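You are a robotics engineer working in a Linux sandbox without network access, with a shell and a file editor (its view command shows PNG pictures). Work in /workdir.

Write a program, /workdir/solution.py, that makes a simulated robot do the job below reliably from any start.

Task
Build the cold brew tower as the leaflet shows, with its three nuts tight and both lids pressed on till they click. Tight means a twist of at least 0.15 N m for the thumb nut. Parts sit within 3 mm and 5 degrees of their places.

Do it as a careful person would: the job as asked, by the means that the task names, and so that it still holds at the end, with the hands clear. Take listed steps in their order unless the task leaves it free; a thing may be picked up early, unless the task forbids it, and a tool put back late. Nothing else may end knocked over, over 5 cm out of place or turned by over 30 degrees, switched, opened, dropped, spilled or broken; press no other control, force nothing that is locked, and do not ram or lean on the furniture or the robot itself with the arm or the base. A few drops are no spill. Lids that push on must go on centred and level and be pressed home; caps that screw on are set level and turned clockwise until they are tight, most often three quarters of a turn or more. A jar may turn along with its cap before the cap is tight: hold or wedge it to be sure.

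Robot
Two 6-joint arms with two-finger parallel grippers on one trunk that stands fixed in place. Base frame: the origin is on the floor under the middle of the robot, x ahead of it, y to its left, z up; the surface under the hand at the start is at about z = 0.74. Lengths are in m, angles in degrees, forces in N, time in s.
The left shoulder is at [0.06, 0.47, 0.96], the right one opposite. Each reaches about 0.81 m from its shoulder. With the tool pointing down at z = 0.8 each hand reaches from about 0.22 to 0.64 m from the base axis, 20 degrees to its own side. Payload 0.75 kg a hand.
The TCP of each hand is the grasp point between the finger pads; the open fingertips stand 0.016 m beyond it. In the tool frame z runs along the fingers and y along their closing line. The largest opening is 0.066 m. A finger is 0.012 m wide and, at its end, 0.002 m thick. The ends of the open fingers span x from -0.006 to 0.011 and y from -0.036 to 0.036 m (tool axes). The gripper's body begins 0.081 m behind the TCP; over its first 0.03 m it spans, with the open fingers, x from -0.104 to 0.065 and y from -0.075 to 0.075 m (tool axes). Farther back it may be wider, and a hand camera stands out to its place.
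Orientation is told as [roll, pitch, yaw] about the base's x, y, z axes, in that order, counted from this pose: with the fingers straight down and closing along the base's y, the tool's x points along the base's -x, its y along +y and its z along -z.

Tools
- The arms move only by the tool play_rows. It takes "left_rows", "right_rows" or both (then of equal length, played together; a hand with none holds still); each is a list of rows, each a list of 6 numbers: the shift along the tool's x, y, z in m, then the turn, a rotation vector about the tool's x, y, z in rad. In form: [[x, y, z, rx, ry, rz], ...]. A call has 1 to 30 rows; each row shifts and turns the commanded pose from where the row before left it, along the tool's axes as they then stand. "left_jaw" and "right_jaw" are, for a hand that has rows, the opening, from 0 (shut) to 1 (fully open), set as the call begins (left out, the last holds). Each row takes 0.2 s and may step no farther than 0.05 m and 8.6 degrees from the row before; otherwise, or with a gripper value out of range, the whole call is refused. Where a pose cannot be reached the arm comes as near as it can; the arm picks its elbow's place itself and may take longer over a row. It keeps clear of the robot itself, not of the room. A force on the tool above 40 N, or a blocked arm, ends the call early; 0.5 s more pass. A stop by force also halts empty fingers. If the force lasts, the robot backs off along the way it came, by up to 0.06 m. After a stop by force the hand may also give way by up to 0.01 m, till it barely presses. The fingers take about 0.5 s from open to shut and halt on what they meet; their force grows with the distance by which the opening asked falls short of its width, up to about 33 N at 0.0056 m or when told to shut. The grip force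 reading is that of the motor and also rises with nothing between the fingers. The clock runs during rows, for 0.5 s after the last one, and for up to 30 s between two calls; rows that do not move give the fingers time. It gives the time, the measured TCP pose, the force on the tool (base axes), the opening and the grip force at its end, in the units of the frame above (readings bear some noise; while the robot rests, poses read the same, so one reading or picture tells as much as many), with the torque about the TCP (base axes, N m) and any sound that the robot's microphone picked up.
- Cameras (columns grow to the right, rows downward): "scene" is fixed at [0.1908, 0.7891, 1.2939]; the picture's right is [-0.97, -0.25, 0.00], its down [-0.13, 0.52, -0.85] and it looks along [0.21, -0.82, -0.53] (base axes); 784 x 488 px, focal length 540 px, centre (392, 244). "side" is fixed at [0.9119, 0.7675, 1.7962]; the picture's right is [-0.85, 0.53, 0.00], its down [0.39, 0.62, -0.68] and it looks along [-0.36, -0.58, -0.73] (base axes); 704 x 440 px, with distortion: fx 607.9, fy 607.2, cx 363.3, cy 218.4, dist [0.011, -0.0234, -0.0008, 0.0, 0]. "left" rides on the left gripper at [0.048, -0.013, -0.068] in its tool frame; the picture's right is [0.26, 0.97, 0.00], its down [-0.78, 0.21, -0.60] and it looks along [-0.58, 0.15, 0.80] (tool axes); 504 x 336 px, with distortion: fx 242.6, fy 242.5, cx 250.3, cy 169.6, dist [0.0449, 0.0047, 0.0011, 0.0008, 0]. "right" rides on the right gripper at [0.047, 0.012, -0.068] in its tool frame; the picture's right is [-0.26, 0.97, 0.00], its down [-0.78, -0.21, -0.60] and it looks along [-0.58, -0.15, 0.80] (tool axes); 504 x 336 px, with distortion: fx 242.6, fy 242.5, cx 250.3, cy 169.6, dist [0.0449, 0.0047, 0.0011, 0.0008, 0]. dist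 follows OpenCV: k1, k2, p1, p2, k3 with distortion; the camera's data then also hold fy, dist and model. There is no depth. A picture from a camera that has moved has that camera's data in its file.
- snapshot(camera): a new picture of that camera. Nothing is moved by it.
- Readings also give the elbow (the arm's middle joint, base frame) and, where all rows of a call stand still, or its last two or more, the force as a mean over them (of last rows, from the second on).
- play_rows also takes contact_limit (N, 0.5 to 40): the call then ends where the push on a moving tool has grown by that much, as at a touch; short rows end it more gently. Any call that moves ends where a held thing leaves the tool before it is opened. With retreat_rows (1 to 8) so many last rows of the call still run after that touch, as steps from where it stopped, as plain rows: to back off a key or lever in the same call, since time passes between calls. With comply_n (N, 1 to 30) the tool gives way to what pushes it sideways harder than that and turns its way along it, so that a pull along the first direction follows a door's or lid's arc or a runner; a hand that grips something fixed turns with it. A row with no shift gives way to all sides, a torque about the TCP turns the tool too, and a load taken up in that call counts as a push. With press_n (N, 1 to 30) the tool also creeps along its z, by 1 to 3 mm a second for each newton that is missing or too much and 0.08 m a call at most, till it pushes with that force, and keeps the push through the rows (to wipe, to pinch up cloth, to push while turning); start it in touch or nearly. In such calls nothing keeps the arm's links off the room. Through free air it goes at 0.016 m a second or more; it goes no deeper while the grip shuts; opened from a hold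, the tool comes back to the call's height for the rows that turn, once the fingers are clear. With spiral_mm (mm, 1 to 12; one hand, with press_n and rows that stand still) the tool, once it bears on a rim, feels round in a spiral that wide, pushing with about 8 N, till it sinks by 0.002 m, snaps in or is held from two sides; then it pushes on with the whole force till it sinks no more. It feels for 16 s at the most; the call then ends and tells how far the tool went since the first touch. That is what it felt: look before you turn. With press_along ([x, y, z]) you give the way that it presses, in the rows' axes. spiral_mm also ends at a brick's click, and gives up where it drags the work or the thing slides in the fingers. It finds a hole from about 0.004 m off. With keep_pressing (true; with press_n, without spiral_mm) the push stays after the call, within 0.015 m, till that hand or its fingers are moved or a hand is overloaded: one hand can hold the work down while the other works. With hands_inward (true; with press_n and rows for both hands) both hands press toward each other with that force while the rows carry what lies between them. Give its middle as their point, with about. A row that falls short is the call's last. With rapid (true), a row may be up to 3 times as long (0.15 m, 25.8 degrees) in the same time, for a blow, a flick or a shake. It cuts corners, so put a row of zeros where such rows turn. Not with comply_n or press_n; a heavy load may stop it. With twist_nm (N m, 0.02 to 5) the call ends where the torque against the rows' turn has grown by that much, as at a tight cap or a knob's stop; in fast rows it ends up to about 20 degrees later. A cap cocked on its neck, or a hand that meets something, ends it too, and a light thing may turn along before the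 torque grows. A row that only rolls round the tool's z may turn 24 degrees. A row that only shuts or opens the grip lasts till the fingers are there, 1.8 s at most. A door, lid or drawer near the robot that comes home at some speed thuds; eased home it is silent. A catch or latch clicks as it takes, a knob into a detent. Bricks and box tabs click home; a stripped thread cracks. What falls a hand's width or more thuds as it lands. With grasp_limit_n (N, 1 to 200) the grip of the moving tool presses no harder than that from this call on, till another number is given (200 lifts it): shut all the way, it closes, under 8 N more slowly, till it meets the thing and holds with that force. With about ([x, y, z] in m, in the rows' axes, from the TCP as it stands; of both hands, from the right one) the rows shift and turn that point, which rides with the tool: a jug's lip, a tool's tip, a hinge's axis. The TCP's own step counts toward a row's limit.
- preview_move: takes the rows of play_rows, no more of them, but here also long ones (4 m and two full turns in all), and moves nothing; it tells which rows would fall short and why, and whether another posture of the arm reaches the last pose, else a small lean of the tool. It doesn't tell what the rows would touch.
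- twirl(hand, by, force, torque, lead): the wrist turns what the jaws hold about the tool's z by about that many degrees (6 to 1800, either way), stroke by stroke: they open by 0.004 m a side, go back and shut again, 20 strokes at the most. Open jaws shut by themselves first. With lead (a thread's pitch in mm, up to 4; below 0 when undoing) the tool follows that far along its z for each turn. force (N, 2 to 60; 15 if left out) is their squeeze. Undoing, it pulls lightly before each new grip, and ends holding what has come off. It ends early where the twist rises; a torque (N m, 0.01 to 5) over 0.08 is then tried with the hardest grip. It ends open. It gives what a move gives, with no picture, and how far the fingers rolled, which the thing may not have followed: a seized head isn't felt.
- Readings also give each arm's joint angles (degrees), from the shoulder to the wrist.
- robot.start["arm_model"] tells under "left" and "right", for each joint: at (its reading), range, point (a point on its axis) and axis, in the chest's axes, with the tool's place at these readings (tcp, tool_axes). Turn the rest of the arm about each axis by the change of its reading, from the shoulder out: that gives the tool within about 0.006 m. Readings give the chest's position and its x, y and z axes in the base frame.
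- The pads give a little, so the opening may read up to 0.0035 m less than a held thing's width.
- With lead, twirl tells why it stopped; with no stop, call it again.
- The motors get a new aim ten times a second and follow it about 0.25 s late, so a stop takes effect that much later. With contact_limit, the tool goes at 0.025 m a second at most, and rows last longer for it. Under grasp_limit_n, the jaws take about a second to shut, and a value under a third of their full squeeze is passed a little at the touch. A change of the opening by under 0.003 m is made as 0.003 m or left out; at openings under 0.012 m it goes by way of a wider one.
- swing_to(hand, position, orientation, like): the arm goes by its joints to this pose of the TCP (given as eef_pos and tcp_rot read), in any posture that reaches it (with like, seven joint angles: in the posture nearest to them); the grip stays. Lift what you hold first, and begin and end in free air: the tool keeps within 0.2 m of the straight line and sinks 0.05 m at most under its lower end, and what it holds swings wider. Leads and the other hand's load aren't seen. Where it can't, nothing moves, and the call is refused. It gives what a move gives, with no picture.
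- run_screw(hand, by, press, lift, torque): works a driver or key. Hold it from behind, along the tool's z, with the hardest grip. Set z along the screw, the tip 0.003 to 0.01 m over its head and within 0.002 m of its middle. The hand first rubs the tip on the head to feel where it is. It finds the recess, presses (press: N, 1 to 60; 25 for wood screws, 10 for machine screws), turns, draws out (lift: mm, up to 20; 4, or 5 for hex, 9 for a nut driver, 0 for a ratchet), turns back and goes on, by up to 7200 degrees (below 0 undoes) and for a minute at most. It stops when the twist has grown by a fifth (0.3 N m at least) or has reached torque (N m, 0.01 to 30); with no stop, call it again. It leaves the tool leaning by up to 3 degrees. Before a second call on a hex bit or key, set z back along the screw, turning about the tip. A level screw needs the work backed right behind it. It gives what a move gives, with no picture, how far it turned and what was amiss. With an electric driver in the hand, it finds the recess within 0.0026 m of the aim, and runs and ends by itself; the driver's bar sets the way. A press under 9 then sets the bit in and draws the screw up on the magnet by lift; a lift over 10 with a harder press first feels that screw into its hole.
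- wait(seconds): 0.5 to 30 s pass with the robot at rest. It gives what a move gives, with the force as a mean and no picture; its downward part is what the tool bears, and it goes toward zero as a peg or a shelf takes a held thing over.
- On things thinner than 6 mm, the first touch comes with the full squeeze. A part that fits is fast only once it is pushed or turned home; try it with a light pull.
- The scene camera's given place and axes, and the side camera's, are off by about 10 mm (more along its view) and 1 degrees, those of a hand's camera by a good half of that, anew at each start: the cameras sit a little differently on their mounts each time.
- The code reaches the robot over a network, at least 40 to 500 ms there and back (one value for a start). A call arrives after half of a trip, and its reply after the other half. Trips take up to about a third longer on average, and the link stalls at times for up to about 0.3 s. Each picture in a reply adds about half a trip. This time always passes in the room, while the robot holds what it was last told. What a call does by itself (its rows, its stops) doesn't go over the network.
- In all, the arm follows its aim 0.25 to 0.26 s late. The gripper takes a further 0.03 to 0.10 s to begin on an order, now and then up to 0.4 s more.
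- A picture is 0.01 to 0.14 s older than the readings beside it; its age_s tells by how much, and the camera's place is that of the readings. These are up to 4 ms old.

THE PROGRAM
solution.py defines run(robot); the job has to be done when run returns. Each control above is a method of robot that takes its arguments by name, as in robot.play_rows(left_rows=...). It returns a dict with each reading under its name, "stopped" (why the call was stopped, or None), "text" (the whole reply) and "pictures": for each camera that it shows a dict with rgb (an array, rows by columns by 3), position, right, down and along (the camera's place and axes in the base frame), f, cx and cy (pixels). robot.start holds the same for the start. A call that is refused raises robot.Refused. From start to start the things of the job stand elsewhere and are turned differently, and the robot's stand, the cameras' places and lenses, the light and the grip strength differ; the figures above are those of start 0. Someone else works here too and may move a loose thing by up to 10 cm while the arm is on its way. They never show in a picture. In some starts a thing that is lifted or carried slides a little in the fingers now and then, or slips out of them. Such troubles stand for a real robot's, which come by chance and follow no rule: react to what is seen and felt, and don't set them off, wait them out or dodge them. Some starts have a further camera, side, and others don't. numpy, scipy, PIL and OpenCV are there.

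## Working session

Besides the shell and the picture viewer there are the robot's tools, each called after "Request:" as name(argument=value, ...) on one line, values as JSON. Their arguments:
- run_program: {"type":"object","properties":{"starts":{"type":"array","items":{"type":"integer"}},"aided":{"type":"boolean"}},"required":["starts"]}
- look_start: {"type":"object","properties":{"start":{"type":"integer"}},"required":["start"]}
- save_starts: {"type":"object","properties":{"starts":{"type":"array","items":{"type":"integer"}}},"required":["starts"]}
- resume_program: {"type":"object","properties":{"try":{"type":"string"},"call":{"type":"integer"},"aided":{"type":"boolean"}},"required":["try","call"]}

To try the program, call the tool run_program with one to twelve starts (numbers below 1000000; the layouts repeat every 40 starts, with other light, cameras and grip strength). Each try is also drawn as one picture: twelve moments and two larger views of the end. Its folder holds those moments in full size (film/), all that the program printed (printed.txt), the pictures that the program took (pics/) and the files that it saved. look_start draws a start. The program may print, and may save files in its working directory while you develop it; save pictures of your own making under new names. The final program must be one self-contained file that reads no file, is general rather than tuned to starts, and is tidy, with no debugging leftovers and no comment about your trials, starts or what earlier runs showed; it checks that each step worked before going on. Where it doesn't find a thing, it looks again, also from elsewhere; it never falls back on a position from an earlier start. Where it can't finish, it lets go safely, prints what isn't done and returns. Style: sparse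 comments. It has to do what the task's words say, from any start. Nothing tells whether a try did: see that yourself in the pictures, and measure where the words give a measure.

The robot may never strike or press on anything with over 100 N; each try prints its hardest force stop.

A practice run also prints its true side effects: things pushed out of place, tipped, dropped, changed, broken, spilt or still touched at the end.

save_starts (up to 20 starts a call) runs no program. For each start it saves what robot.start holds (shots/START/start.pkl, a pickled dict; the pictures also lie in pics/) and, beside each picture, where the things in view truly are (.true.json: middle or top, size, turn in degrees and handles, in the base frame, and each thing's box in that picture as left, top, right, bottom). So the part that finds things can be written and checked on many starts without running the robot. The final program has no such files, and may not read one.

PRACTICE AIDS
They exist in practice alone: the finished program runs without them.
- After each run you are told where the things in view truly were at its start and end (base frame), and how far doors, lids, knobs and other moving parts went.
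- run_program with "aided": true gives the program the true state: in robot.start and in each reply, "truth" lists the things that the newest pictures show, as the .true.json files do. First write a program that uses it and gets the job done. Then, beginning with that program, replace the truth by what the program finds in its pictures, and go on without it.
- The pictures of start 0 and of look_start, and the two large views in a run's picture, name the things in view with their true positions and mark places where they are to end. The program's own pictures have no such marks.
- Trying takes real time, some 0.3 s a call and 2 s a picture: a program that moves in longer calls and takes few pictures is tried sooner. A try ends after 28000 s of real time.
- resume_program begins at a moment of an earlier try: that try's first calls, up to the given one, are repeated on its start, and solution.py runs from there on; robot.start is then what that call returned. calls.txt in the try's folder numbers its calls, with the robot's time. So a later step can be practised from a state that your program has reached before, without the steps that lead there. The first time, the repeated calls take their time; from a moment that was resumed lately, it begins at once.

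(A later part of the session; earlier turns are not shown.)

```bash
cd /workdir; ls; wc -l src/*.py; cat dev/mk.sh; cat dev/harness.py; cat dev/full.py
```

```text
__pycache__
dev
pics
runs
shots
solution.py
src
src_024
src_027
src_029
src_031
start0
t_geo.py
t_list.py
   193 src/a_kin.py
   179 src/b_space.py
   204 src/c_arm.py
   285 src/d_view.py
   118 src/e_parts.py
   206 src/f_fit.py
   175 src/g_find.py
   185 src/h_bench.py
    91 src/i_grips.py
   330 src/j_hands.py
   633 src/k_tower.py
  2599 total
#!/bin/sh
cd /workdir; (cat src/*.py dev/harness.py; for f in "$@"; do cat dev/$f; done) > solution.py; python3 -m py_compile solution.py


# ================================================================ DEV HARNESS (not in the final program)
import sys as _sys, types as _types, pickle as _pickle, time as _time, traceback as _tb, os as _os
np.set_printoptions(precision=2, suppress=True, linewidth=200)
_mod = _sys.modules.setdefault('sol', _types.ModuleType('sol'))
def _register():
    for _k, _v in list(globals().items()):
        if isinstance(_v, type) and _v.__module__ in (globals().get('__name__'), 'builtins', 'sol') and _k[0] != '_' and _v.__name__ == _k:
            try: _v.__module__ = 'sol'; setattr(_mod, _k, _v)
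            except TypeError: pass
class Rec:
    def __init__(s, robot):
        s.r = robot; s.start = robot.start; s.Refused = getattr(robot, 'Refused', Exception); s.n = 0; s.log = []; s.t = robot.start.get('time', 0); s.truth = robot.start.get('truth')
    def __getattr__(s, name):
        if name.startswith('__'): raise AttributeError(name)
        f = getattr(s.r, name)
        def call(**kw):
            s.n += 1
            try: o = f(**kw)
            except Exception as e:
                say('REFUSED', name, repr(e)[:300]); raise
            s.t = o.get('time', s.t)
            if 'truth' in o: s.truth = o['truth']
            s.log.append((s.n, name, kw, {k: v for k, v in o.items() if k not in ('pictures', 'text')}))
            odd = {k: v for k, v in o.items() if v is not None and name != 'snapshot' and k not in ('text', 'time', 'pictures', 'truth', 'taken', 'taken ', 'chest position', 'chest axes', 'stops so far', 'truth') and not k.startswith(('left_', 'right_')) and 'joints allow' not in k}
            if odd: say('ODD', name, str(odd)[:260])
            return o
        return call
    def __reduce__(s): return (type(None), ())
MAX_TROUBLE, MAX_REAL, T0 = 8, 11000, _time.time()
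REC = None; LINES = []; KEEP = []
def say(*a):
    LINES.append(f"[{REC.n if REC else 0} {REC.t if REC else 0:.0f} {_time.time() - T0:.0f}] " + ' '.join(str(x) for x in a))
    if REC and a and str(a[0]) == 'TROUBLE' and sum(' TROUBLE ' in l for l in LINES) > MAX_TROUBLE or REC and _time.time() - T0 > MAX_REAL and str(a[0]) != 'real' and not str(a[0]).startswith('Traceback'): raise KeyboardInterrupt('dev cap')
    if not REC: print(LINES[-1])
    elif len(LINES) % 10 == 0: open('say.txt', 'w').write('\n'.join(LINES) + '\n')
def save(name, obj):
    _register(); _pickle.dump(obj, open(name + '.pkl', 'wb'))
def harnessed(fn):
    def run(robot):
        global REC
        REC = Rec(robot); t = _time.time()
        try: fn(REC)
        except BaseException: say(_tb.format_exc()); print(_tb.format_exc()[-300:])
        finally:
            say('real', round(_time.time() - t), 'cpu', round(_time.process_time()))
            open('say.txt', 'w').write('\n'.join(LINES) + '\n'); save('calls', REC.log); save('keep', KEEP); print(LINES[-1])
    return run
def keep(tag, views, things, b):
    if not things or not views: return
    KEEP.append((len(LINES), tag, [(v.arm.hand, _png(v), v.pose, v.tools, v.widths) for v in views],
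                 [(t.name, t.seat, t.holder and t.holder.hand, t.shape if t.name == 'tower' else None) for t in things],
                 [(t.name, t.seat, t.holder and t.holder.hand) for t in b.things if t not in things], REC and REC.truth))
def restore(robot, path, n=0):
    _register()
    b = _pickle.load(open(path, 'rb')); robot.n = getattr(b, 'call_no', n)
    for a in b.arms: a.robot = robot; a.__dict__.setdefault('way_out', None); a.__dict__.setdefault('snags', [])
    for t in b.things: t.shape = SHAPES[t.name]; t.__dict__.setdefault('covers', set()); t.__dict__.setdefault('home', None)
    return b
def checkpoint(b, name):
    b.call_no = REC.n; say('CHECKPOINT', name); save('cp_' + name, b)
    open('say.txt', 'w').write('\n'.join(LINES) + '\n')
def dump_stock(b, views, spots):
    for v in views: v.__dict__.pop('tones', None)
    if b.built: save(f'stock{REC.n}', (b, views, spots, REC.truth))
def start_no(): return int(_os.getcwd().split('start')[-1])
def _png(v):
    if not hasattr(v, 'png'): v.png = cv2.imencode('.jpg', v.rgb, [cv2.IMWRITE_JPEG_QUALITY, 97, cv2.IMWRITE_JPEG_SAMPLING_FACTOR, cv2.IMWRITE_JPEG_SAMPLING_FACTOR_444])[1]
    return v.png
run = harnessed(run)
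```

```bash
cd /workdir; cat src/k_tower.py
```

```text
# ---------------------------------------------------------------- the tower

Step = collections.namedtuple("Step", "name mate place entry")


def step(name, mate, height, entry, where=(0, 0, 0)):
    """A part's foot ends at a height in its mate's frame; they first meet when it is higher by entry. Both in mm."""
    return Step(name, mate, where + height * MM * UP, entry * MM)


LEAFLET = [step("coaster", "base", 16.3, 4), step("beaker", "coaster", 9.3, 3.7), step("brown lid", "beaker", 52, 8),
           *(step("sleeve", "base", 20, 215, post) for post in POSTS), step("shelf", "base", 115, 120),
           step("cup", "shelf", -12.3, 20.3), step("filter", "cup", 23, 41),
           *(step("sleeve", "base", 123, 112, post) for post in POSTS), step("shelf", "base", 218, 17),
           *(step("nut", "base", 231.5, 3.5, post) for post in POSTS),
           step("tank", "shelf", -8, 16), step("pale lid", "tank", 64, 8), step("needle", "pale lid", -58.3, 74.5)]
IN_TOWER = np.array([2 * MM, 2 * MM, 2 * MM, 2 * DEG, 2 * DEG, DEG])
AS_BUILT = np.array([2 * MM, 2 * MM, MM, 0.15 * DEG, 0.15 * DEG, 1.5 * DEG])
LOOSELY = np.array([MM, MM, 0.5 * MM, 0, 0, 0])
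FINGERTIP = np.array([8.5, 0, 16]) * MM
ROD_TIP = turned([(0, 3, 190, 235)], [(2.3, 235)])
NUT_TRAVEL, OVER_NUT, PITCH = 5.5 * MM, 26 * MM, MM
# Twists as read, in N m; the wrist's own friction is about 0.06 of them.
SNUG, TIGHT = 0.15, 0.21
POST_GRIPS = grips(0, 70, 18, 34, 15, range(55, 86, 10)) + grips(0, 190, 18, 34, 15, (70, 80, 90), 0.7)


def touching(arm, tilt, tip):
    """The pose in the tool of a level face that the fingertips touch."""
    return seat_in(arm, Grip(), tilt, tip)


class Builder(Hands):
    """The leaflet's steps."""

    def mate(self, step):
        return [part for part in self.built if part.name == step.mate][-1]

    def target(self, step):
        return self.mate(step).pose @ frame(None, step.place)

    def whole(self):
        base = self.built[0]
        solid = [part.shape.at(carry(inverse(base.seat), part.place)) for part in self.built[1:] if not part.shape.glass]
        return Thing("tower", base.seat, sum(solid, base.shape), self.built)

    def entrance(self, step):
        """A stand-in for what a part meets as it goes in."""
        mate = self.mate(step)
        if step.mate != "base" or step.name == "coaster":
            return Thing(mate.name, mate.seat, covers=[mate])
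        tips = [ROD_TIP.at(post) for post in POSTS if step.name == "shelf" or norm((post - step.place)[:2]) < MM]
        return Thing("rods", mate.seat, sum(tips[1:], tips[0]), [mate])

    def refit_tower(self, views, scale=1):
        """Moves all that is built onto the first arm's views, and each view onto it; tells whether they show it."""
        for view in views:
            view.locate()
        whole, things = self.whole(), self.known()
        others = [view for view in views if view.arm is not views[0].arm]
        undo = remember([*self.built, *views])
        was = whole.seat  #D
        tower = Play(whole, AS_BUILT * [scale, scale, 1, 1, 1, scale], [whole, *self.built])
        plays = [tower, Play(whole, BETWEEN_ARMS, others), *(Play(whole, PER_VIEW, [view]) for view in views)]
        for play, own in zip(plays, ([view for view in views if view not in others], others, *([view] for view in views))):
            seek([play], [whole], own, things)
        found, sought = refine(plays, [whole], views, things)
        say('tower', round(share_of(found, sought), 2), (found / np.maximum(sought, 1))[0], sought[0], (whole.place - was[:3, 3]) * 1000, np.degrees(to_rotvec(whole.seat[:3, :3] @ was[:3, :3].T)), round(np.degrees(lean(whole.seat)), 2), 'arms', plays[1].used[:3] * 2.5); keep('tower', views, [whole], self)  #D
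        if found.sum() < 0.45 * sought.sum():
            undo()
        return found.sum() > 0.45 * sought.sum() - 15

    def confirm_tower(self, views):
        if not (self.refit_tower(views) or self.refit_tower(views, 3)):
            raise Trouble("the tower isn't where it was")

    def find_tower(self):
        base = self.built[0]
        if len(self.built) == 1:
            return self.inspect(base)
        views = []
        for arm in self.arms:
            self.park(arm.partner)
            views += self.watch(arm, base, 1, (45, 60))
        if not any([self.refit_tower(views, scale) for scale in (6, 2, 1)]):
            raise Trouble("the tower isn't where it was")

    def way_to_post(self, arm, grip, poses, post):
        """The mark and the tool's poses of the best way to hold a post while the base goes through some poses."""
        base, start, spaces, options = self.built[0], self.built[0].seat, [], []
        for base.seat in (poses[0], poses[-1]):
            spaces.append(self.space(arm, width=grip.opening, other=len(poses) == 1))
        base.seat = start
        for tilt, swing in itertools.product(grip.tilts, range(-80, 81, 10)):
            places = carry(poses, post[None])[:, 0]
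            tools = frame(turn(2, bearing(places[0] - SHOULDER[arm.hand]) + swing * DEG), places) @ inverse(seat_in(arm, grip, tilt))
            before = tools[0] @ frame(None, -0.04 * UP)
            path = trace(arm.hand, [before, *tools])
            if path is not None:
                ends = (way_down(space, tool, 0.0).mark for space, tool in zip([spaces[0], *spaces], [before, *tools[[0, -1]]]))
                options.append((min(comfort(path), *ends) - abs(swing) / 400, tools))
        return max(options, key=lambda option: option[0], default=(0, None))

    def hold_post(self, arm, grip, tool):
        base = self.built[0]
        tool = inverse(base.seat) @ tool
        arm.jaws(grip.opening)
        self.travel(arm, joints(arm.hand, base.seat @ tool @ frame(None, -0.04 * UP)))
        self.confirm_tower([arm.look()])
        arm.way_out = -0.05 * UP
        arm.line(base.seat @ tool, 0.05)
        arm.settle(base.seat @ tool, 1.2 * MM, 2)
        arm.jaws(0, grip.force)
        say('post', arm.hand, arm.width * 1000)  #D
        if abs(arm.width - grip.width) > 4 * MM:
            raise Trouble("the post wasn't caught")

    def leave_post(self, arm, grip):
        arm.jaws(grip.opening)
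        self.back_out(arm)

    def stand(self):
        """Slides the base to where both arms reach over it, with a rod towards each shoulder."""
        base, lead = self.built[0], np.array([8 * MM, 8 * MM, 9 * DEG])
        for attempt in range(6):
            self.inspect(base)
            spots = [spot for spot in self.free_spots(0.088, self.built)
                     if self.room_at(np.linspace(base.place, spot, 12)[2:], self.built).min() > 0.08] + [base.place]
            spot = min(spots, key=lambda spot: np.abs(spot[:2] - [0.335, -0.02]).sum())
            yaw = wrap(bearing(base.seat[:, 0]), 120 * DEG)
            base.seat = frame(turn(2, yaw), base.place)
            miss = np.r_[(spot - base.place)[:2], -yaw]
            say('stand', base.place * 1000, round(np.degrees(yaw), 1), 'to', spot * 1000)  #D
            if (np.abs(miss) < [0.011, 0.011, 8 * DEG] * np.array(max(1, attempt / 2))).all():
                return
            *beyond, angle = np.clip(miss, -lead, lead) * min(attempt, 0.8)
            self.slide(frame(turn(2, angle), [*spot[:2] + beyond, base.place[2]]))
        raise Trouble("the base doesn't go where it is wanted")

    def slide(self, target):
        """Draws the base along by a rod in each hand, or with one hand if the other can't reach."""
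        base, grip = self.built[0], grips(0, 58, 6, 26, 200, range(45, 76, 10))[0]
        poses = np.concatenate([[base.seat], blend(base.seat, target, 24)])
        plans = {arm: self.way_to_post(arm, grip, poses, post) for arm, post in zip(self.arms, POSTS[1:])}
        say('slide', [round(p[0], 2) for p in plans.values()])  #D
        plans = {arm: tools for arm, (mark, tools) in plans.items() if mark > 0.25}
        if not plans:
            raise Trouble("the base is out of reach")
        self.park(next(iter(plans)).partner)
        for arm, tools in plans.items():
            self.hold_post(arm, grip, base.seat @ inverse(poses[0]) @ tools[0])
        next(iter(plans)).send(*(arm.orders(trace(arm.hand, tools[1:], arm.q)) for arm, tools in plans.items()))
        base.seat = target
        for arm in plans:
            self.leave_post(arm, grip)

    def vantage(self, arm, step, shun):
        """Two postures from which the other arm best sees how this arm's load lies against the tower."""
        load, things = arm.load, self.known()
        near = abs(self.astray_by(load, step)[1] - step.entry) < 0.025
        parts, size = (load, self.entrance(step) if near else self.whole()), 5 + (load.name == "shelf")

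        def gain(view):
            plays = [Play(load, np.repeat([3 * MM, 3 * DEG], 3)), Play(load, BETWEEN_ARMS, [view])]
            slopes = np.vstack([edge_points(part, view, things)[3] @ np.hstack([play.effect(part, view) for play in plays])
                                for part in parts])
            both = 0.2 * slopes.T @ slopes + np.diag(np.repeat([0, 1], 6))
            return (both[:6, :6] - both[:6, 6:] @ np.linalg.solve(both[6:, 6:], both[6:, :6]))[:size, :size]

        arm.partner.open_wide()
        return self.viewpoints(arm.partner, load.place - 0.03 * UP * (not near), 2, (50, 65, 78, 90),
                               (0.15, 0.19, 0.24, 0.3), gain, shun)

    def gauge(self, arm, step, postures=()):
        """Measures the load against the tower, from other postures if need be; gives those that served."""
        shun = []
        for _ in range(3):
            postures = postures or self.vantage(arm, step, shun)
            others = self.views_from(arm.partner, postures)
            if self.relate(arm, step, arm.look(), others):
                return postures
            shun, postures = shun + postures, []
        raise Trouble(f"the {arm.load.name} and the tower can't be made out")

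    def relate(self, arm, step, own, others):
        """Puts the tower where this arm's load would meet it, by views of both; tells whether they show them."""
        load, views, things = arm.load, [own, *others], self.known()
        plays = self.regard(arm, own, others)
        whole, entrance, undo = self.whole(), self.entrance(step), remember(self.built)
        was, foot = whole.seat, load.seat  #D
        tower, local = Play(whole, AS_BUILT * [1.3, 1.3, 2, 1, 1, 1], [whole, entrance, *self.built]), Play(entrance, LOOSELY)
        seek([tower], [whole], others or views, things)
        for play in plays[2:]:
            seek([play], [load, whole], play.members, things, [0.6])
        seek([local], [entrance], views, things, [0.7])
        found, sought = refine([*plays, tower, local], [load, entrance, whole], views, things, [1, 1, 0.3])
        say('gauge', *(f'{f.sum():.0f}/{s.sum():.0f}' for f, s in zip(found, sought)), (found[2] / np.maximum(sought[2], 1)), 'tower', (whole.place - was[:3, 3]) * 1000, np.degrees(to_rotvec(whole.seat[:3, :3] @ was[:3, :3].T)), 'local', local.used[:3], 'foot', (inverse(foot) @ load.seat)[:3, 3] * 1000); keep('gauge', views, [load, self.mate(step)], self)  #D
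        if not plays or share_of(found[2], sought[2]) < 0.4:
            undo()
            return False
        miss = entrance.place - self.mate(step).place
        for part in self.built:
            part.seat = shifted(part.seat, miss)
        return True

    def astray_by(self, part, step):
        """How far a part is beside and above its place, and how much it leans."""
        off = inverse(self.target(step)) @ part.pose
        return norm(off[:2, 3]), off[2, 3], lean(off)

    def snapped(self):
        return any("snap" in arm.heard for arm in self.arms)

    def bring(self, arm, step):
        """Holds the load just over where it enters its mate."""
        load = arm.load
        for _ in range(3):
            way = self.way_in(arm, self.target(step))
            say('bring', round(way.mark, 2), None if way.path is None else np.degrees(way.path[[0, -1]]).round().tolist())  #D
            if way.mark < 0.08:
                break
            self.travel(arm, way.path[0])
            arm.ahead, planned = way.path, way.mark
            if self.astray_by(load, step)[1] > step.entry + 0.035:
                self.gauge(arm, step)
            else:
                self.regard(arm, arm.look())
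            way = self.way_in(arm, self.target(step), way.tool)
            if way.mark > max(0.05, min(0.5 * planned, 0.25)):
                self.make_room(arm, way.path)
                arm.line(shifted(way.tool, max(self.astray_by(load, step)[1], step.entry + 0.012) * UP))
                arm.line(shifted(way.tool, (step.entry + 0.012) * UP))
                return
        raise Awkward(f"no way to bring the {load.name} in")

    def insert(self, arm, step):
        """Feels the held part into its mate; whenever it stands on the rim, it is measured afresh and aimed a little aside."""
        load, watcher, postures = arm.load, arm.partner, []
        shallow, deep = np.maximum(step.entry - np.array([0.007, 0.012]), -1.5 * MM)
        inside = max(step.entry - 4.5 * MM, step.entry / 2)
        self.bring(arm, step)
        for attempt in range(16):
            postures = self.gauge(arm, step, postures if attempt % 3 else [])
            holes = carry(load.seat, POSTS * (load.name == "shelf"))
            way = self.way_in(arm, self.target(step), arm.pose)
            say('off', (load.place - self.target(step)[:3, 3]) * 1000, round(np.degrees(apart(arm.pose, way.tool)[1]), 1), round(way.mark, 2))  #D
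            if way.mark < 0.02 or apart(arm.pose, way.tool)[1] > 8 * DEG:
                self.get_clear(arm)
                self.bring(arm, step)
                postures = []
                continue
            if self.make_room(arm, way.path):
                postures = []
            target, stray = self.target(step), np.clip(0.25 * (attempt - 2), 0, 1.2)
            aside = frame(turn(2, 0.6 * stray * np.sin(1.9 * attempt) * DEG), stray * MM * heading(2.4 * attempt))
            tool = target @ aside @ inverse(target) @ way.tool
            if apart(arm.pose, tool)[1] > 2 * DEG:
                arm.line(shifted(tool, (step.entry + 0.008) * UP), 0.04)
            arm.settle(shifted(tool, (step.entry + 0.004) * UP), 0.5 * MM, 6, holes)
            was = load.place - self.target(step)[:3, 3]  #D
            arm.line(shifted(tool, shallow * UP), 0.025)
            if deep < shallow and self.astray_by(load, step)[1] < inside + 1.2 * MM:
                arm.line(shifted(tool, deep * UP), 0.025)
            say('probed', was * 1000, (load.place - self.target(step)[:3, 3] - step.entry * UP) * 1000, arm.force)  #D
            if self.astray_by(load, step)[1] < inside + 2 * MM:
                self.gauge(arm, step, sorted(postures, key=lambda q: np.abs(q - watcher.q).max()))
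            beside, above, slant = self.astray_by(load, step)
            say('in?', np.array([beside * 1000, (above - step.entry) * 1000, np.degrees(slant)]))  #D
< truncated lines 271-339 >
...r(arm, step)
            self.let_go(arm, self.start_thread(arm, part) if step.name == "nut" else ())
            if not self.sits(arm, part, step):
                raise Trouble(f"the {part.name} isn't in its place")
        self.built.append(part)

    def pushes(self, step):
        """The ways to push the coaster home between two rods: mark, arm, direction from the base, first and last pose."""
        base = self.built[0]
        for arm, tilt, gap in itertools.product(self.arms, np.radians([45, 52]), np.radians([60, 180, 300])):
            seat = touching(arm, tilt, np.array([-2, 0, 16]) * MM) @ frame(None, [0.025, 0, -0.014])
            end = frame(turn(2, gap + np.pi), step.place) @ inverse(seat)
            start, space = shifted(end, 0.063 * heading(gap)), self.space(arm, self.loose("coaster"), width=0.016, other=False)
            mark = min(way_down(space, base.pose @ end, 0).mark, way_down(space, base.pose @ start, 0.07).mark)
            yield mark, arm, heading(gap), start, end

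    def push(self, arm, start, end):
        base = self.built[0]
        self.park(arm.partner)
        arm.jaws(0.016)
        self.travel(arm, joints(arm.hand, shifted(base.pose @ start, 0.05 * UP)))
        self.confirm_tower([arm.look()])
        arm.line(base.pose @ start)
        arm.settle(base.pose @ start, 0.8 * MM, 3)
        arm.way_out = (inverse(end) @ start)[:3, 3]
        arm.line(base.pose @ end, 0.025)
        self.back_out(arm)
        arm.line(shifted(arm.pose, 0.05 * UP))

    def lay_coaster(self, step):
        """The open hand doesn't pass between the rods, so the coaster is set on the plate and pushed into its recess."""
        if not any(part.holder or self.in_tower(part.place) for part in self.loose("coaster")):
            self.stand()
        for part in self.loose("coaster"):
            if part.astray:
                self.search(part)
        coaster = next((part for part in self.loose("coaster") if not part.holder and self.in_tower(part.place)), None)
        if not coaster:
            side = max(self.pushes(step), key=lambda push: push[0] + 0.3 * (push[1] is self.right))[2]
            beside = Step("coaster", "base", 0.048 * side + 0.022 * UP, 0)
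            arm = self.fetch("coaster", self.target(beside))
            coaster = arm.load
            self.bring(arm, beside)
            self.gauge(arm, beside)
            tool = aligned(arm.pose, coaster, self.target(beside))
            arm.settle(shifted(tool, 0.005 * UP), MM, 3, PAD)
            arm.line(tool, 0.025)
            self.let_go(arm)
        off = carry(inverse(self.target(step)), coaster.place)
        _, arm, _, start, end = max(self.pushes(step), key=lambda push: (
            round(push[2] @ off, 6), push[0] + 0.3 * (push[1] is self.right and push[0] > 0.25)))
        self.push(arm, start, end)
        if not self.sits(arm, coaster, step):
            raise Trouble("the coaster isn't in its place")
        self.built.append(coaster)

    def press(self, step):
        """Presses a lid home with the fingertips, harder and harder till it snaps."""
        lid, ways = self.built[-1], []
        top = frame(None, lid.shape.height * UP)
        for arm, tilt in itertools.product(self.arms, np.radians([0, 9, 11, 13, 20, 30, 45, 60])):
            space = self.space(arm, [lid], width=0.022, other=False)
            way = best_way(space, lid.pose @ top, touching(arm, tilt, FINGERTIP), self.rise_over((lid.pose @ top)[:3, 3]))
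            ways.append((min(way.mark, 0.5) + 0.5 * np.cos(tilt) + 0.05 * way.mark, way, arm))
        _, way, arm = max(ways, key=lambda entry: entry[0])
        say('press', arm.hand, round(way.mark, 2), round(np.degrees(lean(way.tool @ frame(DOWN)))))  #D
        if way.mark < 0.05:
            raise Trouble(f"no way to press the {lid.name}")
        tool = inverse(lid.pose) @ way.tool
        self.park(arm.partner)
        arm.jaws(0.022)
        self.travel(arm, way.path[0])
        self.confirm_tower([arm.look()])
        tool = lid.pose @ tool
        arm.line(shifted(tool, (arm.pose[2, 3] - tool[2, 3]) * UP))
        arm.line(shifted(tool, 0.008 * UP))
        arm.settle(shifted(tool, 0.005 * UP), 0.8 * MM, 4)
        for force in range(3, 37, 3):
            arm.bear(shifted(tool, -MM * UP), FINGERTIP + arm.fingers, force)
            say('force', force, (carry(arm.pose, FINGERTIP) - carry(tool, FINGERTIP)) * 1000, arm.force, arm.heard)  #D
            if self.snapped() or norm(arm.force) > 34:
                break
        arm.line(shifted(tool, 0.01 * UP), 0.03)
        self.get_clear(arm)

    def close(self, step):
        self.add(step)
        try:
            if not self.snapped():
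                self.press(step)
        finally:
            lid = self.built.pop()
        if not self.snapped():
            raise Trouble(f"the {lid.name} doesn't snap on")
        self.built.append(lid)

    def swing_round(self, arm, tool, axis, way, space, most):
        """The joints' path as far as the tool can go round an upright axis, one way or the other."""
        path, back = [joints(arm.hand, tool, arm.q if arm.load else None)], shifted(tool, -axis)
        while path[0] is not None and 5 * len(path) <= most:
            q = joints(arm.hand, shifted(frame(turn(2, way * 5 * DEG * len(path))) @ back, axis), path[-1])
            if q is None or comfort(q[None]) < 0.4 or len(path) % 3 == 0 and space.clearance(q) < 0.008:
                break
            path.append(q)
        return path

    def start_thread(self, arm, nut):
        """Turns a nut that was just set on; gives the way back."""
        space = self.space(arm, self.built, load=False)
        tool = shifted(aligned(arm.pose, nut, frame(None, nut.place)), -1.5 * MM * UP)
        path = self.swing_round(arm, tool, nut.place, -1, space, 45)
        say('start thread', 5 * len(path) - 5)  #D
        arm.follow(path, 0.12)
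        return path[::-1]

    def stroke_for(self, arm, nut):
        """The worth of an arm's best stroke on a nut, and its tool's poses, as seen from the nut."""
        options, space = [(0, None)], self.space(arm, self.built, width=0.04, other=False)
        for tilt in np.radians([0, 4, 8, 12, 16, 22, 30, 40]):
            tool = frame(turn(2, bearing(nut.place - SHOULDER[arm.hand]))) @ inverse(seat_in(arm, GRIPS["nut"][0], tilt))
            back, on = (5 * len(self.swing_round(arm, shifted(tool, nut.place), nut.place, way, space, 105)) - 10 for way in (1, -1))
            angles = np.radians(np.arange(back, -on - 1, -5))
            stroke = frame(turn(2, angles), np.outer(angles - back * DEG, UP) * PITCH / (2 * np.pi)) @ tool
            if min(back, on) >= 0 and len(stroke) >= 8 and way_down(space, shifted(stroke[len(stroke) // 2], nut.place), OVER_NUT).mark > 0.15:
                options.append(((back + on) / (1 + 2 * tilt), stroke))
        return max(options, key=lambda option: option[0])

    def plan_screwing(self, nut):
        """The arm that turns a nut and its stroke, and the grip and pose with which the other holds another post."""
        base, plans = self.built[0], []
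        posts = [post for post in POSTS if norm((carry(base.seat, post) - nut.place)[:2]) > 0.02]
        for arm in self.arms:
            worth, stroke = self.stroke_for(arm, nut)
            arm.ahead = trace(arm.hand, shifted(stroke[::3], nut.place)) if worth else []
            for grip, post in itertools.product(POST_GRIPS, posts) if worth else ():
                mark, tools = self.way_to_post(arm.partner, grip, base.seat[None], post)
                if mark > 0.12:
                    plans.append((worth * min(0.3 + mark, 1) * grip.worth, arm, stroke, grip, tools[0]))
                    say('  hold', arm.hand, round(worth), 5 * len(stroke), round(grip.height, 2), round(mark, 2)) if not REC else 0  #D
            arm.ahead = []
        if not plans:
            raise Trouble("no way to turn the nut and hold the tower")
        return max(plans, key=lambda plan: plan[0])[1:]

    def keep_track(self, nut, view, slack):
        """Measures a nut on its rod; the tower is taken to have moved only as far as the slack doesn't explain."""
        was = nut.seat
        if fit(nut, [view], self.things, np.repeat([2 * MM, 0], 3))[0] < 0.4:
            nut.seat = was
            raise Trouble("the nut can't be made out")
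        aside = (nut.place - was[:3, 3]) * [1, 1, 0]
        say('nut seen', aside * 1000)  #D
        nut.seat = shifted(nut.seat, -aside)
        for part in self.built:
            part.seat = shifted(part.seat, aside * max(0, 1 - slack / (norm(aside) + 1e-9)))

    def wind_back(self, arm, nut, stroke, index):
        here = np.argmin([apart(arm.pose, pose)[1] for pose in stroke])
        arm.follow(trace(arm.hand, shifted(stroke[spaced(here, index, 1).round().astype(int)], nut.place), arm.q))

    def grip_nut(self, arm, nut, stroke, index, slack):
        self.wind_back(arm, nut, stroke, index)
        self.keep_track(nut, arm.look(), slack)
        arm.settle(shifted(stroke[index], nut.place), 1.2 * MM, 1, PAD)
        arm.jaws(0)
        if abs(arm.width - GRIPS["nut"][0].width) > 4 * MM:
            raise Trouble("the nut wasn't caught")

    def spin(self, arm, nut, stroke):
        """One long stroke; tells whether the nut resisted. The wrist springs back from a stop, which leaves the nut loose."""
        self.grip_nut(arm, nut, stroke, 0, 2 * MM)
        try:
            arm.follow(trace(arm.hand, shifted(stroke, nut.place - 0.5 * MM * UP), arm.q), rest=0, twist_nm=0.09)
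            resisted = arm.twist > SNUG
        except Halted as halt:
            if "torque" not in str(halt) and "left the tool" not in str(halt):
                raise
            resisted = True
        say('turn', round(np.degrees(apart(arm.pose, stroke[0])[1])), 'of', 5 * len(stroke) - 5, int(resisted), 'h', round((nut.place[2] - self.built[0].place[2]) * 1000, 1), 'tz', round(arm.twist, 3), round(arm.width * 1000, 1), arm.force, arm.heard)  #D
        arm.jaws(0.04)
        return resisted

    def tighten(self, arm, nut, stroke):
        """Small turns with a fresh grip, till the fingers slide; gives the greatest twist that the nut stood."""
        middle, felt = len(stroke) // 2, [0.0]
        self.grip_nut(arm, nut, stroke, middle, 0.0)
        with contextlib.suppress(Halted):
            for angle in np.radians(range(4, 29, 4)):
                arm.line(shifted(frame(turn(2, -angle)) @ stroke[middle], nut.place), 0.04, rest=0)
                felt.append(arm.twist)
                if felt[-1] > 0.36 or max(felt) > max(felt[-1] + 0.02, 0.19):
                    break
        say('tighten', np.round(np.array(felt[1:]) * 100), round(arm.width * 1000, 1), 'h', round((nut.place[2] - self.built[0].place[2]) * 1000, 1), arm.heard)  #D
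        arm.jaws(0.04)
        return max(felt)

    def screw(self, step):
        """Turns a nut down in strokes, while the other hand holds a post, till it stands twist after twist."""
        nut, firm = self.built[-1], 0
        for arm in self.arms:
            self.park(arm)
        arm, stroke, grip, hold = self.plan_screwing(nut)
        helper, middle = arm.partner, len(stroke) // 2
        say('screw', arm.hand, round(np.degrees(lean(stroke[0] @ frame(DOWN)))), 5 * len(stroke), 'hold', grip.height)  #D
        self.hold_post(helper, grip, hold)
        arm.jaws(0.04)
        self.travel(arm, joints(arm.hand, shifted(stroke[middle], nut.place + OVER_NUT * UP)))
        self.keep_track(nut, arm.look(), 0.0)
        arm.line(shifted(stroke[middle], nut.place), 0.04)
        resisted = False
        for _ in range(16 + 9 * 72 // len(stroke)):
            if resisted:
                twist = self.tighten(arm, nut, stroke)
                firm, resisted = firm + (twist > TIGHT) + 0.5 * (twist > TIGHT + 0.06), twist > SNUG
            else:
                firm, resisted = 0, self.spin(arm, nut, stroke)
            if firm >= 3:
                break
        self.wind_back(arm, nut, stroke, middle)
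        self.get_clear(arm)
        self.leave_post(helper, grip)
        self.find_tower()
        if not self.sits(arm, nut, step._replace(place=step.place - NUT_TRAVEL * UP), 2 * MM) or firm < 3:
            raise Trouble("the nut doesn't get tight")

    def recover(self, keep=False):
        """Frees the hands, and empties them unless they may keep what they hold."""
        self.unseen = []
        for arm in self.arms:
            arm.ahead, arm.bias = [], np.zeros(6)
            if not arm.load and arm.width < 0.03:
                arm.jaws(arm.width + 0.016)
        empty = [arm for arm in self.arms if not arm.load]
        for arm in 2 * empty:
            self.back_out(arm)
            if self.space(arm).clearance(arm.q) < 0.012:
                self.get_clear(arm)
            with contextlib.suppress(Trouble):
                self.park(arm)
        for arm in self.arms:
            if arm.load:
                self.get_clear(arm)
        for arm in empty:
            self.park(arm)
        for arm in self.arms:
            if arm.load and not keep:
                self.set_down(arm)

    def persist(self, action, *arguments):
        """Does something, and after a mishap sets things right and does it again."""
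        trouble = None
        for attempt in range(8):
            try:
                if attempt:
                    self.recover(attempt % 3 and not isinstance(trouble, Awkward))
                    if self.built:
                        self.find_tower()
                return action(*arguments)
            except Exception as error:
                say('TROUBLE', repr(error) if isinstance(error, Trouble) else _tb.format_exc())  #D
                trouble = error
        raise Trouble(trouble)

    def carry_out(self, step):
        for arm in self.arms:
            arm.heard = ""
        self.persist({"coaster": self.lay_coaster, "brown lid": self.close, "pale lid": self.close}.get(step.name, self.add), step)
        if step.name == "nut":
            self.persist(self.screw, step)

    def finish(self):
        for _ in range(3):
            try:
                self.recover()
                for arm in self.arms:
                    self.park(arm)
                return
            except Exception as error:
                print(f"While clearing the hands: {error}")


def run(robot):
    builder, steps = Builder(robot), list(LEAFLET)
    try:
        builder.wake()
        builder.persist(builder.calibrate)
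        builder.persist(builder.prepare)
        while steps:
            checkpoint(builder, str(len(LEAFLET) - len(steps))); say('=====', steps[0].name)  #D
            builder.carry_out(steps[0])
            steps.pop(0)
        print("The tower is built.")
    except Exception as error:
        print(f"Stopped: {error}. Not done: {', '.join(step.name for step in steps)}.")
    builder.finish()
```

```bash
cd /workdir; sed -n 268,342p src/k_tower.py
```

```text
                self.gauge(arm, step, sorted(postures, key=lambda q: np.abs(q - watcher.q).max()))
            beside, above, slant = self.astray_by(load, step)
            say('in?', np.array([beside * 1000, (above - step.entry) * 1000, np.degrees(slant)]))  #D
            highest = above + min(load.shape.radius, 0.055) * max(slant - DEG, 0)
            if beside < 4 * MM and highest < inside + 0.85 * MM * (attempt > 0 and beside < 2.3 * MM) or self.snapped():
                return
            arm.line(shifted(tool, (step.entry + 0.01) * UP), 0.04)
        raise Awkward(f"the {step.name} doesn't go in")

    def lower(self, arm, step):
        """Lowers the load in stages, and eases it where it sticks."""
        load = arm.load
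        for _ in range(4):
            _, goal, _, short = self.way_in(arm, self.target(step), arm.pose)
            say('short', short) if short else 0  #D
            for height in spaced(max(self.astray_by(load, step)[1], short - MM), short - 1.5 * MM, 0.04)[1:]:
                arm.line(shifted(goal, height * UP), 0.04)
                say('lower', round(height * 1000), (load.place - self.target(step)[:3, 3] - height * UP) * 1000, arm.force)  #D
                if self.astray_by(load, step)[1] > height + 7 * MM:
                    break
            if self.astray_by(load, step)[1] < 6 * MM + self.slide_for(load, self.target(step)) or self.snapped():
                return
            arm.line(shifted(arm.pose, 3 * MM * UP), 0.025)
            self.gauge(arm, step)
        raise Trouble(f"the {step.name} sticks on its way down")

    def hangs(self, part, step, views):
        """Looks for a part all along its way in; tells whether it is there."""
        guesses = []
        for height in spaced(0.006, step.entry + 0.006, 0.009):
            part.seat = shifted(self.target(step), height * UP)
            guesses.append((likeness(part, views, self.things, IN_TOWER * [1, 1, 2, 1.5, 1.5, 1]), part.seat))
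        score, seat = max(guesses, key=lambda guess: guess[0])
        part.seat = seat if score > 0.7 else self.target(step)
        say('hangs', round(score, 2), (seat[:3, 3] - self.target(step)[:3, 3]) * 1000, np.degrees(lean(seat)))  #D
        return score > 0.7

    def sits(self, arm, part, step, play=3 * MM):
        """Looks whether a part that was let go is in its place."""
        slants, views = (20, 40, 55) if part.name == "filter" else (45, 60, 75), []
        part.seat, part.astray = self.target(step), False
        for watcher, count in ((arm.partner, 1), (arm, 1), (arm, 2)):
            views += self.watch(watcher, part, count, slants)
            if watcher is arm:
                self.confirm_tower(views)
                part.seat = self.target(step)
                score = likeness(part, views, self.things, IN_TOWER)
                beside, above, slant = self.astray_by(part, step)
                off = inverse(self.target(step)) @ part.pose; say('CHECK', part.name, round(score, 2), off[:3, 3] * 1000, np.degrees(off[:2, 2])); keep('check', views, [part, self.mate(step)], self)  #D
                if score > 0.55 and beside < (3.3 if step.name == "coaster" else 4.5) * MM and above < play and slant < 3 * DEG:
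                    shift = (part.place - self.target(step)[:3, 3]) * [1, 1, 0]
                    part.seat = shifted(self.target(step), shift * min(1, 1.5 * MM / (beside + 1e-9)))
                    return True
        if self.snapped():
            part.seat = self.target(step)
            return True
        part.astray = score < 0.55 and not self.hangs(part, step, views)
        return False

    def placed(self, step):
        """The part of a step, if it already sits in its place."""
        for part in self.loose(step.name):
            if not part.holder and self.astray_by(part, step)[0] < 0.012 and self.sits(self.nearest_arm(part.place), part, step):
                return part

    def add(self, step):
        part = self.placed(step)
        if not part:
            arm = self.fetch(step.name, self.target(step))
            part = arm.load
            self.insert(arm, step)
            self.lower(arm, step)
            self.let_go(arm, self.start_thread(arm, part) if step.name == "nut" else ())
            if not self.sits(arm, part, step):
                raise Trouble(f"the {part.name} isn't in its place")
```

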